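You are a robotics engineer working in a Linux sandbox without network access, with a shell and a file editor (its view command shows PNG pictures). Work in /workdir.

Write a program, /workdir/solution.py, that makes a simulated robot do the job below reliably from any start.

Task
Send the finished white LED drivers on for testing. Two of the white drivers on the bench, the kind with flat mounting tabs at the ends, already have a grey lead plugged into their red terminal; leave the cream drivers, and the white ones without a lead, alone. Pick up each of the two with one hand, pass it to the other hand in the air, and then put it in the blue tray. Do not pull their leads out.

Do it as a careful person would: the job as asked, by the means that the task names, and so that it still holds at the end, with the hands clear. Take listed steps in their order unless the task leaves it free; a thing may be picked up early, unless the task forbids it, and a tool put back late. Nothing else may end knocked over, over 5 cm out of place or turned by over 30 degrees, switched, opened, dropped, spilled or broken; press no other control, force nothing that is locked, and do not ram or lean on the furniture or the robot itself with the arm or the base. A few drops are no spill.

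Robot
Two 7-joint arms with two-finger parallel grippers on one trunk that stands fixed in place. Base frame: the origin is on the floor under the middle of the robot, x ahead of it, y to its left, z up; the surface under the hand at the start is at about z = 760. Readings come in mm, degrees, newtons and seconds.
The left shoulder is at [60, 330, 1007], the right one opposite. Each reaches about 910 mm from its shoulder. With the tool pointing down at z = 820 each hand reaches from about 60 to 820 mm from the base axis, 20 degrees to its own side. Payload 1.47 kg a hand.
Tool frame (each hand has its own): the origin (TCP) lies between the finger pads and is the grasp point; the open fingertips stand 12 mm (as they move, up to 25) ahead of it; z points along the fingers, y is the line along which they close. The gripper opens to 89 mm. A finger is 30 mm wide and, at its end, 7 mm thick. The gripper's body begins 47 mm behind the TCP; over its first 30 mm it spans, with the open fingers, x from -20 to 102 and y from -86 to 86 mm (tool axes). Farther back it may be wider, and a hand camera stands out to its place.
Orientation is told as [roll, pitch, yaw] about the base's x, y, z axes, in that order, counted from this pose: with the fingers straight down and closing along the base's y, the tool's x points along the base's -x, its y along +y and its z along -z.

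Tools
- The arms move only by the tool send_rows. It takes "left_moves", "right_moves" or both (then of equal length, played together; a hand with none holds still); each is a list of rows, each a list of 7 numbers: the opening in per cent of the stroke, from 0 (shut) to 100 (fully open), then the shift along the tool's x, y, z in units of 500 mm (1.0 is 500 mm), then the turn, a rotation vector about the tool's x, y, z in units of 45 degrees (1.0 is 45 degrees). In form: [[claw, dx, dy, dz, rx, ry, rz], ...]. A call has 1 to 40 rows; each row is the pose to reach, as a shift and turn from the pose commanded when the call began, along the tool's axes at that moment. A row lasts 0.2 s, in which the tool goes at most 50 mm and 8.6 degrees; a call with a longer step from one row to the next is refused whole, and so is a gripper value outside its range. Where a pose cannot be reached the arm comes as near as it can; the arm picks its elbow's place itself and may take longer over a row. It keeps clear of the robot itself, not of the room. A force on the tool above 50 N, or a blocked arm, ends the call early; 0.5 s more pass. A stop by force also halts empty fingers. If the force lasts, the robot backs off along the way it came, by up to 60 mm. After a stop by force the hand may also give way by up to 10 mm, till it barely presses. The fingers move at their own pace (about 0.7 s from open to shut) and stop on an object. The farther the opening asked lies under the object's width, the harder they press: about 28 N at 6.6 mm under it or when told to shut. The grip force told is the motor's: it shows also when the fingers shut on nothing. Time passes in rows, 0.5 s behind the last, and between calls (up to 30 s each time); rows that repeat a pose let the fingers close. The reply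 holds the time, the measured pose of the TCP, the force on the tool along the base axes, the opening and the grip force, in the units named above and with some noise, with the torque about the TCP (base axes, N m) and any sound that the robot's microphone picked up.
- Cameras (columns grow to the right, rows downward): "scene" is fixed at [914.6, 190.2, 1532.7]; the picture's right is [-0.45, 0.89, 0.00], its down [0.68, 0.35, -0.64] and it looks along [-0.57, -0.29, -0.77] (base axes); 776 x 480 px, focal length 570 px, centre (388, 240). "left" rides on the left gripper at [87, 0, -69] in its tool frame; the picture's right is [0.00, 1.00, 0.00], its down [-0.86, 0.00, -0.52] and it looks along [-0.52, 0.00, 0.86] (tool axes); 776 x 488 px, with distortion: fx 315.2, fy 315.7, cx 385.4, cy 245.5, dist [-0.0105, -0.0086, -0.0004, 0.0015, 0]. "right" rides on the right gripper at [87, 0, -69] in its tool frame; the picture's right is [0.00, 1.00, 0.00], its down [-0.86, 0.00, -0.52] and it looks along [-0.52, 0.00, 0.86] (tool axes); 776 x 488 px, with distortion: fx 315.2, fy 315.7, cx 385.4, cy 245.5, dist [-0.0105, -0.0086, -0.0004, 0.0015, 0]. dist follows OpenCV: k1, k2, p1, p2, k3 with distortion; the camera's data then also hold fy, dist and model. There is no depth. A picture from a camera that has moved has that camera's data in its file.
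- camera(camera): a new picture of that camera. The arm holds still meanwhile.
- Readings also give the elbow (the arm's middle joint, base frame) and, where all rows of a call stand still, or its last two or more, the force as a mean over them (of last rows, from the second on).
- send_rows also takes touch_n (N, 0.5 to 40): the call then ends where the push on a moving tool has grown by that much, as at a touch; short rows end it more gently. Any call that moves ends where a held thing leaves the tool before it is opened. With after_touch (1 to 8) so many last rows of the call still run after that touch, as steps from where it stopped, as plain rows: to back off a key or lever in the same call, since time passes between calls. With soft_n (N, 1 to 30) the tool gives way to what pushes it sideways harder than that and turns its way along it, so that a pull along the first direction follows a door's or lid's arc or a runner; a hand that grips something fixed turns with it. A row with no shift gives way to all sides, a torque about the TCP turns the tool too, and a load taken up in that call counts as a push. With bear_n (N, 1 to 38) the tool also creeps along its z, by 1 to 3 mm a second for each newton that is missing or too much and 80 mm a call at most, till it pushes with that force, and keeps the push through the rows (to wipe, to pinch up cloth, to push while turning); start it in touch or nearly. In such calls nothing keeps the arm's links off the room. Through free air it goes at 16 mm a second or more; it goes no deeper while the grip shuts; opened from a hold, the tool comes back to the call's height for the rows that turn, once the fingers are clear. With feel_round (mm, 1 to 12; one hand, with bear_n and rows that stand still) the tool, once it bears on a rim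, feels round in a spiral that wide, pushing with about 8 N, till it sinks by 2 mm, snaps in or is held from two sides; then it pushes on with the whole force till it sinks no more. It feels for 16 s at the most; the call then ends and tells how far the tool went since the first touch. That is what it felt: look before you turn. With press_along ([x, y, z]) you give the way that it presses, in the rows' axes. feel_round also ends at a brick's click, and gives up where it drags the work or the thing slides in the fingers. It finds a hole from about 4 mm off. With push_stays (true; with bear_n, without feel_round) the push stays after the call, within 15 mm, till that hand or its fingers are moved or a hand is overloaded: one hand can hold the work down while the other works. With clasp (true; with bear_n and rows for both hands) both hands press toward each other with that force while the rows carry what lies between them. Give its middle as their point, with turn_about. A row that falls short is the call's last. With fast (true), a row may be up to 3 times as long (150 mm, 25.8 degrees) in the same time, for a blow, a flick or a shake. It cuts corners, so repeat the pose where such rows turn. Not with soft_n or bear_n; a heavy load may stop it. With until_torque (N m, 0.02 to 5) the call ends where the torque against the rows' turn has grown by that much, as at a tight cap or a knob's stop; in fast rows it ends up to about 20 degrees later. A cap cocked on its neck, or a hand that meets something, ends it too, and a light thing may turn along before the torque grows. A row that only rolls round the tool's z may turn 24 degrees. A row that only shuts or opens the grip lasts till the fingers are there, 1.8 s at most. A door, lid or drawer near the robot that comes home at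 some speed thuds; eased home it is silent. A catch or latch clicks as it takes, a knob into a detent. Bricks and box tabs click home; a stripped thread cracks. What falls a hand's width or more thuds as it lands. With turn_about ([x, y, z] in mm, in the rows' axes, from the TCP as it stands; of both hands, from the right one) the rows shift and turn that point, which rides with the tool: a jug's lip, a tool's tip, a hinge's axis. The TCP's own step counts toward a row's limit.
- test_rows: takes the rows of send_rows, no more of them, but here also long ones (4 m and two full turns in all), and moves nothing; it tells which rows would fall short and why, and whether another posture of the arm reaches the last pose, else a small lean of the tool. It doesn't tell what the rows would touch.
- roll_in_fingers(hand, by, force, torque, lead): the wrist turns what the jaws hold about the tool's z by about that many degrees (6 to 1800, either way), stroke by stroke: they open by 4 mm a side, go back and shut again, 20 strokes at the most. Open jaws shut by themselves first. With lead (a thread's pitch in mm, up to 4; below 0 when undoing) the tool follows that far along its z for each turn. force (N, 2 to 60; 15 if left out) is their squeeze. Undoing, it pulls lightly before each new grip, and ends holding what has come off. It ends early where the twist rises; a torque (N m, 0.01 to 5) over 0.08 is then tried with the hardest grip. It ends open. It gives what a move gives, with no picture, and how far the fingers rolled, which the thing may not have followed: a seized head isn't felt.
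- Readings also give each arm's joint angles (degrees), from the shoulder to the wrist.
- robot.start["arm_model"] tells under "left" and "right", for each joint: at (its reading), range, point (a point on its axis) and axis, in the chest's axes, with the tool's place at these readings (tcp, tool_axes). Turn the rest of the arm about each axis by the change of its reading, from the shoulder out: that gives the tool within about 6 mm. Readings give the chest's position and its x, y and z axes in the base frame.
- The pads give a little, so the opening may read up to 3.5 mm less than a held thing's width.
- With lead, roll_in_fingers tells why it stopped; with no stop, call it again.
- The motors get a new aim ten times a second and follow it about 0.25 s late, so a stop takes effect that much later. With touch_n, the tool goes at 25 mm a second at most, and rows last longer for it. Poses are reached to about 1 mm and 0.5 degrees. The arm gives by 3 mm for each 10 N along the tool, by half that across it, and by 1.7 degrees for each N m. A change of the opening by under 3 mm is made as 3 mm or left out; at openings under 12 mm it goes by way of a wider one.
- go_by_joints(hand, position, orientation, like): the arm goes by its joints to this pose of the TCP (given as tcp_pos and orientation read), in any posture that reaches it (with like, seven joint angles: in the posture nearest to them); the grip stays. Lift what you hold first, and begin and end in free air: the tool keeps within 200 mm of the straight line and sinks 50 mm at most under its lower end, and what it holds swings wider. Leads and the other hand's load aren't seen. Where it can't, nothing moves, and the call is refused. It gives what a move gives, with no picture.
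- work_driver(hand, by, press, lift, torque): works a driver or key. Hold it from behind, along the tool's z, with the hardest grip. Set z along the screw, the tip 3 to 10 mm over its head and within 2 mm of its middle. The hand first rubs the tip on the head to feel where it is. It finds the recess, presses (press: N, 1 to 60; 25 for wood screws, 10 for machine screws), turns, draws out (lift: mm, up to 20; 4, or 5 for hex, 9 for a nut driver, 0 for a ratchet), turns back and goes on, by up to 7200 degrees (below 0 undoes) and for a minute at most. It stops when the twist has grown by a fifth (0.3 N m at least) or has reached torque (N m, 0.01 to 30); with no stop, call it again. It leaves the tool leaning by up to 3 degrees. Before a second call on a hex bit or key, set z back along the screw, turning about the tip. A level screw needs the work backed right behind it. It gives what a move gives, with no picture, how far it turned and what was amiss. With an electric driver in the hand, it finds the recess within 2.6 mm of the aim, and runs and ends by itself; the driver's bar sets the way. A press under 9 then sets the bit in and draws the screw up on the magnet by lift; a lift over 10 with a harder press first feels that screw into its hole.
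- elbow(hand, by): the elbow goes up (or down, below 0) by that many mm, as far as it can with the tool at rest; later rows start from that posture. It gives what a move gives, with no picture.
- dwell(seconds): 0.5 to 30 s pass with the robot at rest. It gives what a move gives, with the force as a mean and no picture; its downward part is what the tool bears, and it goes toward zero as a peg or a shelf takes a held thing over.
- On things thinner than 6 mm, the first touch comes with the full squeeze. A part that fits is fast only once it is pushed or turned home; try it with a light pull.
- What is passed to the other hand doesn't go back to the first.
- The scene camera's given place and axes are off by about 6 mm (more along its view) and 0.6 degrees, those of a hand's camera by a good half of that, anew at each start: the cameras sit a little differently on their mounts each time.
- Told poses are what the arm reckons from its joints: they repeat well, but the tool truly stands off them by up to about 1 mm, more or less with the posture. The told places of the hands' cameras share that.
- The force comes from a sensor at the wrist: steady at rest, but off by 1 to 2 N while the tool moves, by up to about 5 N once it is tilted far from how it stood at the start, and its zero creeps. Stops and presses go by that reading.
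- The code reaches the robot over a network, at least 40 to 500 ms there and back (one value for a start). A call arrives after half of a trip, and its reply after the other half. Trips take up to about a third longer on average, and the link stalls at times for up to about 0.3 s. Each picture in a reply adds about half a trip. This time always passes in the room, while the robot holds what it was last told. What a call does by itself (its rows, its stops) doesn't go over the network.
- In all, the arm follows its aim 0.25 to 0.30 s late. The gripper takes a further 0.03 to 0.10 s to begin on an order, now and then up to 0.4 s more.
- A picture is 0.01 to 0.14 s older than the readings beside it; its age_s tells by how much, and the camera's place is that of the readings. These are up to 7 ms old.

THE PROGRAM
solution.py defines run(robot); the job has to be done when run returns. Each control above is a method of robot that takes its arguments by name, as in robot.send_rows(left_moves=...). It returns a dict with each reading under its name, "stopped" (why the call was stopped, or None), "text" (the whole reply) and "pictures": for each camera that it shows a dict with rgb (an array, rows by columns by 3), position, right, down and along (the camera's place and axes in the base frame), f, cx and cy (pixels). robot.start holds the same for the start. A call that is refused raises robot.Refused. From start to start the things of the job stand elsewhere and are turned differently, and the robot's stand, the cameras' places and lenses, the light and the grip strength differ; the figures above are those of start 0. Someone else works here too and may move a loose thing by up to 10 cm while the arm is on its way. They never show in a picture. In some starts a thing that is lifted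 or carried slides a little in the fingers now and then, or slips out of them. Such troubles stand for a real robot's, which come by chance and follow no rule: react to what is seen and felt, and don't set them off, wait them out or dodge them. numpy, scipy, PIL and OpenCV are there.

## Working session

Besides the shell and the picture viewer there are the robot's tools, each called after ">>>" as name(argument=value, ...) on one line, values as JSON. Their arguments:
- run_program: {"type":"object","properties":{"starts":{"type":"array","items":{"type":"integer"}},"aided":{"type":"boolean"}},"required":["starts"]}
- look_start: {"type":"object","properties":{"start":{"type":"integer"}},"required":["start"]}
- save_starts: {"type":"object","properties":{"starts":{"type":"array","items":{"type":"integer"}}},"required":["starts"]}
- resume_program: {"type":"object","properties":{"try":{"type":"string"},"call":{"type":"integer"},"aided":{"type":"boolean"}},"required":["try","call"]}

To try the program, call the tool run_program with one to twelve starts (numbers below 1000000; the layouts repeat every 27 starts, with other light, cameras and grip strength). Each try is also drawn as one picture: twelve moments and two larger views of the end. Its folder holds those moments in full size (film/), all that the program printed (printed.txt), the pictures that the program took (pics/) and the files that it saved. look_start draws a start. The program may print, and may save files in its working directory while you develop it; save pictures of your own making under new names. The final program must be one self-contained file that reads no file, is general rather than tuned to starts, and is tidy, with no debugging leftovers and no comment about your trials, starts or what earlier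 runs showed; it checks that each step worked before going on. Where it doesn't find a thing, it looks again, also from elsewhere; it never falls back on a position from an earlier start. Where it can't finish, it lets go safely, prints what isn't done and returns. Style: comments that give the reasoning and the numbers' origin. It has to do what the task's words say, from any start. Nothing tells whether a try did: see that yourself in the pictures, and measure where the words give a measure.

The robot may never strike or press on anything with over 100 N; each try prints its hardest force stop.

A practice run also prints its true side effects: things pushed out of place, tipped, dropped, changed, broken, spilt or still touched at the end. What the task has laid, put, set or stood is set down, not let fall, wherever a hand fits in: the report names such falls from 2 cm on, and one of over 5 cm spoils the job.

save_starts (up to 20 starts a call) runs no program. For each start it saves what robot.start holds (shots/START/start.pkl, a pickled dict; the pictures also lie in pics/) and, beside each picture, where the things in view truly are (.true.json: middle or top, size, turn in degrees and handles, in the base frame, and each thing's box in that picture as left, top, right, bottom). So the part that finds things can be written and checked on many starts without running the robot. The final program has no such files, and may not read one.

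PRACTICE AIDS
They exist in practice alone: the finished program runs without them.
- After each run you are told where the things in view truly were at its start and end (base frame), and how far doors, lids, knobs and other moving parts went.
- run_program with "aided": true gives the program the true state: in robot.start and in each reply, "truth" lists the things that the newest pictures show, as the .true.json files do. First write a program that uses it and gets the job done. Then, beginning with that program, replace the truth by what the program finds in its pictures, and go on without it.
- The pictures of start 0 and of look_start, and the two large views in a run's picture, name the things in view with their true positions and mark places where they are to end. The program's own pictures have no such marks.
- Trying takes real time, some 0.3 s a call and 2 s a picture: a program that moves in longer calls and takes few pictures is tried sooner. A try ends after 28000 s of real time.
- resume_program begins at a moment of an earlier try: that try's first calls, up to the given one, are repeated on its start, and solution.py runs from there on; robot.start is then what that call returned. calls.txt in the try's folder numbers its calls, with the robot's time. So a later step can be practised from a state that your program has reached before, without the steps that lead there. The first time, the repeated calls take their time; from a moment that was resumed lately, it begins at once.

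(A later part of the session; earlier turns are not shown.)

>>> run_program(starts=[15,16,17,18], aided=true)

```text
start 15: the program ran to its end; ended at 156 s after 87 calls; force stops 0; side effects: none; picture: runs/021_start15/film.png
truly, at the start (base frame, mm): wired flanged led driver middle [455.0, 177.0, 770.0], turned -137.0 degrees; tray wired top [446.0, -85.0, 763.0], turned -45.0 degrees; wired flanged led driver middle [532.0, 272.0, 770.0], turned 147.0 degrees; flanged led driver middle [555.0, 352.0, 833.0], turned 27.0 degrees; flanged led driver middle [584.0, 385.0, 874.0], turned 30.0 degrees; lead cable middle [472.0, 245.0, 772.0], turned to 1.6 degrees (shut 0.0, open 75.0); flanged led driver middle [553.0, 355.0, 812.0], turned 28.0 degrees; flanged led driver middle [583.0, 387.0, 853.0], turned 30.0 degrees; output lead middle [452.0, 216.0, 772.0], turned -137.0 degrees; terminal release button middle [443.0, 203.0, 775.0], slid to -0.0 (shut 0.0, open 2.0); TO TEST tray middle [446.0, -85.0, 780.0], turned -45.0 degrees; lead plug middle [501.0, 288.0, 766.0], turned to 0.4 degrees (shut 0.0, open 75.0); flanged led driver middle [583.0, 386.0, 833.0], turned 30.0 degrees; terminal release button middle [554.0, 290.0, 775.0], slid to -0.0 (shut 0.0, open 2.0); lead plug middle [492.0, 194.0, 764.0], turned to -0.9 degrees (shut 0.0, open 75.0); flanged led driver middle [554.0, 353.0, 791.0], turned 28.0 degrees
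truly, at the end (base frame, mm): wired flanged led driver middle [406.0, -63.0, 774.0], turned 135.0 degrees; tray wired top [446.0, -85.0, 763.0], turned -45.0 degrees; wired flanged led driver middle [483.0, -111.0, 774.0], turned -45.0 degrees; flanged led driver middle [584.0, 385.0, 874.0], turned 30.0 degrees; flanged led driver middle [555.0, 352.0, 833.0], turned 27.0 degrees; flanged led driver middle [583.0, 387.0, 853.0], turned 30.0 degrees; flanged led driver middle [553.0, 355.0, 812.0], turned 28.0 degrees; flanged led driver middle [583.0, 386.0, 833.0], turned 30.0 degrees; flanged led driver middle [620.0, 400.0, 874.0], turned 30.0 degrees; terminal screwdriver middle [419.0, 539.0, 768.0], turned 60.0 degrees; flanged led driver middle [582.0, 388.0, 812.0], turned 31.0 degrees; flanged led driver middle [618.0, 403.0, 853.0], turned 29.0 degrees; flanged led driver middle [554.0, 353.0, 791.0], turned 28.0 degrees; led driver middle [516.0, 483.0, 770.0], turned -157.0 degrees; flanged led driver middle [616.0, 406.0, 833.0], turned 29.0 degrees; flanged led driver middle [583.0, 386.0, 791.0], turned 30.0 degrees
truly, parts that move: lead cable turns from 0 (shut) to 75 (open) degrees: 1.6 at the start, -3.5 to 3.3 on the way, 3.3 at the end; terminal release button slides from 0 (shut) to 2 (open) mm: -0 at the start, -0 to -0 on the way, -0 at the end; lead plug turns from 0 (shut) to 75 (open) degrees: 0.4 at the start, 0.4 to 0.4 on the way, 0.4 at the end; lead plug turns from 0 (shut) to 75 (open) degrees: -0.9 at the start, -0.9 to 0.1 on the way, 0.1 at the end; lead plug turns from 0 (shut) to 75 (open) degrees: -0.9 at the start, -0.9 to -0.9 on the way, -0.9 at the end; lead cable turns from 0 (shut) to 75 (open) degrees: -1.2 at the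 start, -1.2 to -1.2 on the way, -1.2 at the end; lead cable turns from 0 (shut) to 75 (open) degrees: 1.6 at the start, 1.5 to 1.6 on the way, 1.5 at the end; lead cable turns from 0 (shut) to 75 (open) degrees: -1.2 at the start, -1.2 to -1.2 on the way, -1.2 at the end
Both drivers lie in the tray.

start 16: the program ran to its end; ended at 178 s after 88 calls; force stops 0; side effects: none; picture: runs/021_start16/film.png
truly, at the start (base frame, mm): wired flanged led driver middle [555.0, 177.0, 770.0], turned -137.0 degrees; tray wired top [548.0, -241.0, 763.0], turned 170.0 degrees; wired flanged led driver middle [632.0, 272.0, 770.0], turned 147.0 degrees; lead plug middle [501.0, 101.0, 764.0], turned to -0.7 degrees (shut 0.0, open 75.0); terminal release button middle [543.0, 203.0, 775.0], slid to -0.0 (shut 0.0, open 2.0); output lead middle [552.0, 216.0, 772.0], turned -137.0 degrees; lead plug middle [562.0, 136.0, 769.0], turned to -1.4 degrees (shut 0.0, open 75.0); lead plug middle [553.0, 114.0, 766.0], turned to -0.2 degrees (shut 0.0, open 75.0); lead cable middle [548.0, 124.0, 762.0], turned to -0.6 degrees (shut 0.0, open 75.0); lead plug middle [582.0, 105.0, 768.0], turned to -0.5 degrees (shut 0.0, open 75.0); lead cable middle [572.0, 245.0, 772.0], turned to 1.6 degrees (shut 0.0, open 75.0); output lead middle [586.0, 138.0, 762.0], turned -68.0 degrees; lead plug middle [592.0, 194.0, 764.0], turned to -0.9 degrees (shut 0.0, open 75.0); lead cable middle [599.0, 140.0, 765.0], turned to -0.2 degrees (shut 0.0, open 75.0); lead plug middle [599.0, 126.0, 764.0], turned to 0.0 degrees (shut 0.0, open 75.0); lead cable middle [611.0, 155.0, 767.0], turned to -1.2 degrees (shut 0.0, open 75.0)
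truly, at the end (base frame, mm): wired flanged led driver middle [501.0, -240.0, 774.0], turned 171.0 degrees; tray wired top [548.0, -241.0, 763.0], turned 170.0 degrees; wired flanged led driver middle [594.0, -243.0, 774.0], turned -10.0 degrees; output lead middle [521.0, -274.0, 773.0], turned 171.0 degrees; lead cable middle [553.0, -286.0, 771.0], turned to -3.8 degrees (shut 0.0, open 75.0); flanged led driver middle [655.0, 352.0, 833.0], turned 27.0 degrees; flanged led driver middle [684.0, 385.0, 874.0], turned 30.0 degrees; TO TEST tray middle [548.0, -241.0, 780.0], turned 170.0 degrees; flanged led driver middle [653.0, 355.0, 812.0], turned 28.0 degrees; flanged led driver middle [683.0, 387.0, 853.0], turned 30.0 degrees; lead plug middle [602.0, -306.0, 771.0], turned to -1.9 degrees (shut 0.0, open 75.0); lead plug middle [490.0, -192.0, 773.0], turned to -1.5 degrees (shut 0.0, open 75.0); lead cable middle [542.0, -203.0, 774.0], turned to -3.7 degrees (shut 0.0, open 75.0); flanged led driver middle [720.0, 400.0, 874.0], turned 30.0 degrees; output lead middle [575.0, -209.0, 775.0], turned -10.0 degrees; terminal release button middle [590.0, -215.0, 770.0], slid to -0.0 (shut 0.0, open 2.0)
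truly, parts that move: lead plug turns from 0 (shut) to 75 (open) degrees: -0.7 at the start, -0.7 to -0.6 on the way, -0.6 at the end; terminal release button slides from 0 (shut) to 2 (open) mm: -0 at the start, -0 to -0 on the way, -0 at the end; lead plug turns from 0 (shut) to 75 (open) degrees: -1.4 at the start, -1.4 to -1.4 on the way, -1.4 at the end; lead plug turns from 0 (shut) to 75 (open) degrees: -0.2 at the start, -0.2 to -0.2 on the way, -0.2 at the end; lead cable turns from 0 (shut) to 75 (open) degrees: -0.6 at the start, -0.6 to -0.6 on the way, -0.6 at the end; lead plug turns from 0 (shut) to 75 (open) degrees: -0.5 at the start, -0.5 to -0.5 on the way, -0.5 at the end; lead cable turns from 0 (shut) to 75 (open) degrees: 1.6 at the start, 1.5 to 1.6 on the way, 1.5 at the end; lead plug turns from 0 (shut) to 75 (open) degrees: -0.9 at the start, -0.9 to 0.1 on the way, 0.1 at the end
Both drivers lie in the tray.

start 17: the program ran to its end; ended at 173 s after 90 calls; force stops 0; side effects: none; picture: runs/021_start17/film.png
truly, at the start (base frame, mm): wired flanged led driver middle [505.0, 127.0, 770.0], turned -137.0 degrees; tray wired top [527.0, -304.0, 763.0], turned 90.0 degrees; wired flanged led driver middle [582.0, 222.0, 770.0], turned 147.0 degrees; terminal release button middle [493.0, 153.0, 775.0], slid to -0.0 (shut 0.0, open 2.0); output lead middle [502.0, 166.0, 772.0], turned -137.0 degrees; lead cable middle [522.0, 195.0, 772.0], turned to 1.6 degrees (shut 0.0, open 75.0); lead plug middle [512.0, 86.0, 769.0], turned to -1.4 degrees (shut 0.0, open 75.0); lead plug middle [542.0, 144.0, 764.0], turned to -0.9 degrees (shut 0.0, open 75.0); flanged led driver middle [605.0, 302.0, 833.0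], turned 27.0 degrees; lead cable middle [498.0, 74.0, 762.0], turned to -0.6 degrees (shut 0.0, open 75.0); lead plug middle [451.0, 51.0, 764.0], turned to -0.7 degrees (shut 0.0, open 75.0); lead plug middle [551.0, 238.0, 766.0], turned to 0.4 degrees (shut 0.0, open 75.0); lead plug middle [503.0, 64.0, 766.0], turned to -0.2 degrees (shut 0.0, open 75.0); output lead middle [536.0, 88.0, 762.0], turned -68.0 degrees; flanged led driver middle [634.0, 335.0, 874.0], turned 30.0 degrees; lead cable middle [561.0, 105.0, 767.0], turned to -1.2 degrees (shut 0.0, open 75.0)
truly, at the end (base frame, mm): wired flanged led driver middle [521.0, -259.0, 774.0], turned 91.0 degrees; tray wired top [527.0, -304.0, 763.0], turned 90.0 degrees; wired flanged led driver middle [535.0, -350.0, 774.0], turned -90.0 degrees; lead plug middle [474.0, -370.0, 771.0], turned to -1.8 degrees (shut 0.0, open 75.0); terminal screwdriver middle [469.0, 489.0, 768.0], turned 60.0 degrees; lead cable middle [485.0, -318.0, 771.0], turned to -3.9 degrees (shut 0.0, open 75.0); output lead middle [492.0, -284.0, 773.0], turned 91.0 degrees; flanged led driver middle [634.0, 335.0, 874.0], turned 30.0 degrees; TO TEST tray middle [527.0, -304.0, 780.0], turned 90.0 degrees; flanged led driver middle [633.0, 337.0, 853.0], turned 30.0 degrees; flanged led driver middle [605.0, 302.0, 833.0], turned 27.0 degrees; led driver middle [566.0, 433.0, 770.0], turned -157.0 degrees; terminal release button middle [562.0, -341.0, 770.0], slid to -0.0 (shut 0.0, open 2.0); output lead middle [566.0, -325.0, 775.0], turned -90.0 degrees; flanged led driver middle [603.0, 305.0, 812.0], turned 28.0 degrees; flanged led driver middle [633.0, 336.0, 833.0], turned 30.0 degrees
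truly, parts that move: terminal release button slides from 0 (shut) to 2 (open) mm: -0 at the start, -0 to -0 on the way, -0 at the end; lead cable turns from 0 (shut) to 75 (open) degrees: 1.6 at the start, 1.5 to 1.6 on the way, 1.5 at the end; lead plug turns from 0 (shut) to 75 (open) degrees: -1.4 at the start, -1.4 to -1.4 on the way, -1.4 at the end; lead plug turns from 0 (shut) to 75 (open) degrees: -0.9 at the start, -0.9 to 0.1 on the way, 0.1 at the end; lead cable turns from 0 (shut) to 75 (open) degrees: -0.6 at the start, -0.6 to -0.6 on the way, -0.6 at the end; lead plug turns from 0 (shut) to 75 (open) degrees: -0.7 at the start, -0.7 to -0.6 on the way, -0.6 at the end; lead plug turns from 0 (shut) to 75 (open) degrees: 0.4 at the start, 0.4 to 0.4 on the way, 0.4 at the end; lead plug turns from 0 (shut) to 75 (open) degrees: -0.2 at the start, -0.2 to -0.2 on the way, -0.2 at the end
Both drivers lie in the tray.

start 18: the program ran to its end; ended at 166 s after 90 calls; force stops 0; side effects: none; picture: runs/021_start18/film.png
truly, at the start (base frame, mm): wired flanged led driver middle [505.0, 177.0, 770.0], turned -137.0 degrees; tray wired top [528.0, -139.0, 763.0], turned 108.0 degrees; wired flanged led driver middle [582.0, 272.0, 770.0], turned 147.0 degrees; terminal release button middle [493.0, 203.0, 775.0], slid to -0.0 (shut 0.0, open 2.0); output lead middle [502.0, 216.0, 772.0], turned -137.0 degrees; lead cable middle [522.0, 245.0, 772.0], turned to 1.6 degrees (shut 0.0, open 75.0); lead plug middle [512.0, 136.0, 769.0], turned to -1.4 degrees (shut 0.0, open 75.0); lead plug middle [451.0, 101.0, 764.0], turned to -0.7 degrees (shut 0.0, open 75.0); flanged led driver middle [605.0, 352.0, 833.0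], turned 27.0 degrees; lead cable middle [498.0, 124.0, 762.0], turned to -0.6 degrees (shut 0.0, open 75.0); TO TEST tray middle [528.0, -139.0, 780.0], turned 108.0 degrees; lead plug middle [503.0, 114.0, 766.0], turned to -0.2 degrees (shut 0.0, open 75.0); lead plug middle [542.0, 194.0, 764.0], turned to -0.9 degrees (shut 0.0, open 75.0); flanged led driver middle [634.0, 385.0, 874.0], turned 30.0 degrees; output lead middle [536.0, 138.0, 762.0], turned -68.0 degrees; lead plug middle [551.0, 288.0, 766.0], turned to 0.4 degrees (shut 0.0, open 75.0)
truly, at the end (base frame, mm): wired flanged led driver middle [508.0, -99.0, 774.0], turned 108.0 degrees; tray wired top [528.0, -139.0, 763.0], turned 108.0 degrees; wired flanged led driver middle [548.0, -180.0, 775.0], turned -72.0 degrees; terminal screwdriver middle [469.0, 539.0, 768.0], turned 60.0 degrees; flanged led driver middle [634.0, 385.0, 874.0], turned 30.0 degrees; flanged led driver middle [605.0, 352.0, 833.0], turned 27.0 degrees; flanged led driver middle [633.0, 387.0, 853.0], turned 30.0 degrees; flanged led driver middle [603.0, 355.0, 812.0], turned 28.0 degrees; flanged led driver middle [633.0, 386.0, 833.0], turned 30.0 degrees; flanged led driver middle [604.0, 353.0, 791.0], turned 28.0 degrees; led driver middle [566.0, 483.0, 770.0], turned -157.0 degrees; flanged led driver middle [670.0, 400.0, 874.0], turned 30.0 degrees; flanged led driver middle [632.0, 388.0, 812.0], turned 31.0 degrees; flanged led driver middle [668.0, 403.0, 853.0], turned 29.0 degrees; lead plug middle [496.0, -219.0, 772.0], turned to -1.2 degrees (shut 0.0, open 75.0); flanged led driver middle [605.0, 352.0, 770.0], turned 28.0 degrees
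truly, parts that move: terminal release button slides from 0 (shut) to 2 (open) mm: -0 at the start, -0 to -0 on the way, -0 at the end; lead cable turns from 0 (shut) to 75 (open) degrees: 1.6 at the start, 1.5 to 1.6 on the way, 1.5 at the end; lead plug turns from 0 (shut) to 75 (open) degrees: -1.4 at the start, -1.4 to -1.4 on the way, -1.4 at the end; lead plug turns from 0 (shut) to 75 (open) degrees: -0.7 at the start, -0.7 to -0.7 on the way, -0.7 at the end; lead cable turns from 0 (shut) to 75 (open) degrees: -0.6 at the start, -0.6 to -0.6 on the way, -0.6 at the end; lead plug turns from 0 (shut) to 75 (open) degrees: -0.2 at the start, -0.2 to -0.2 on the way, -0.2 at the end; lead plug turns from 0 (shut) to 75 (open) degrees: -0.9 at the start, -0.9 to 0.1 on the way, 0.1 at the end; lead plug turns from 0 (shut) to 75 (open) degrees: 0.4 at the start, 0.4 to 0.4 on the way, 0.4 at the end
Both drivers lie in the tray.
```

```bash
cd /workdir; for s in 15 16 17 18; do python3 dev/ev.py 021_start$s; tail -1 runs/021_start$s/log.txt; done
```

```text
08_l:Lt3m92l13e2 09_l:Lt3m88l13e2 #19touch 10_l:Lt3m92l13e3 #23slide #24touch #25slide 11_l:Lt3m92l12e2 12_l:Lt3m88l14e2 #33gripw35.6 #40hand_over #41hand_over #51set_down 16_r:Pt3m9l44e3 17_l:Lt3m92l12e2 18_l:Lt0m86l2e1 #64gripw35.6 #71hand_over #72hand_over #82set_down 22_r:Pt5m89l64e2 22_r:Pt1m91l48e5 
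#87 Both drivers lie in the tray.
END cpu 14
08_l:Lt3m91l14e3 09_l:Lt3m87l11e2 #19touch 10_l:Lt3m91l14e2 #23slide #24touch #25slide 11_l:Lt3m91l12e2 12_l:Lt3m88l1e1 #34gripw35.5 #41hand_over #42hand_over #52set_down 16_r:Pt1m93l34e4 17_l:Lt3m92l13e2 18_l:Lt1m86l1e2 #65gripw35.5 #72hand_over #73hand_over #83set_down 22_r:Pt5m86l48e3 22_r:Pt1m92l27e5 
#88 Both drivers lie in the tray.
END cpu 13
08_l:Lt4m91l15e3 09_l:Lt3m86l18e2 #19touch 10_l:Lt3m9l18e3 #23slide #24touch #25slide 11_l:Lt4m91l17e3 12_l:Lt3m88l13e2 #34gripw35.6 #41hand_over #42hand_over #52set_down 16_r:Pt1m93l38e5 17_l:Lt3m91l21e2 18_l:Lt1m86l24e1 #65gripw35.6 #72hand_over #73hand_over #84set_down 22_r:Pt6m84l51e3 22_r:Pt1m91l27e5 
#90 Both drivers lie in the tray.
END cpu 14
08_l:Lt3m91l12e3 09_l:Lt3m88l15e2 #19touch 10_l:Lt4m92l13e3 #23slide #24touch #25slide 11_l:Lt3m93l11e3 12_l:Lt3m88l13e2 #34gripw35.6 #41hand_over #42hand_over #52set_down 16_r:Pt1m93l4e4 17_l:Lt3m9l12e2 18_l:Lt1m87l18e1 #65gripw35.6 #72hand_over #73hand_over #84set_down 22_r:Pt4m9l57e4 22_r:Pt2m91l38e5 
#90 Both drivers lie in the tray.
END cpu 14
```

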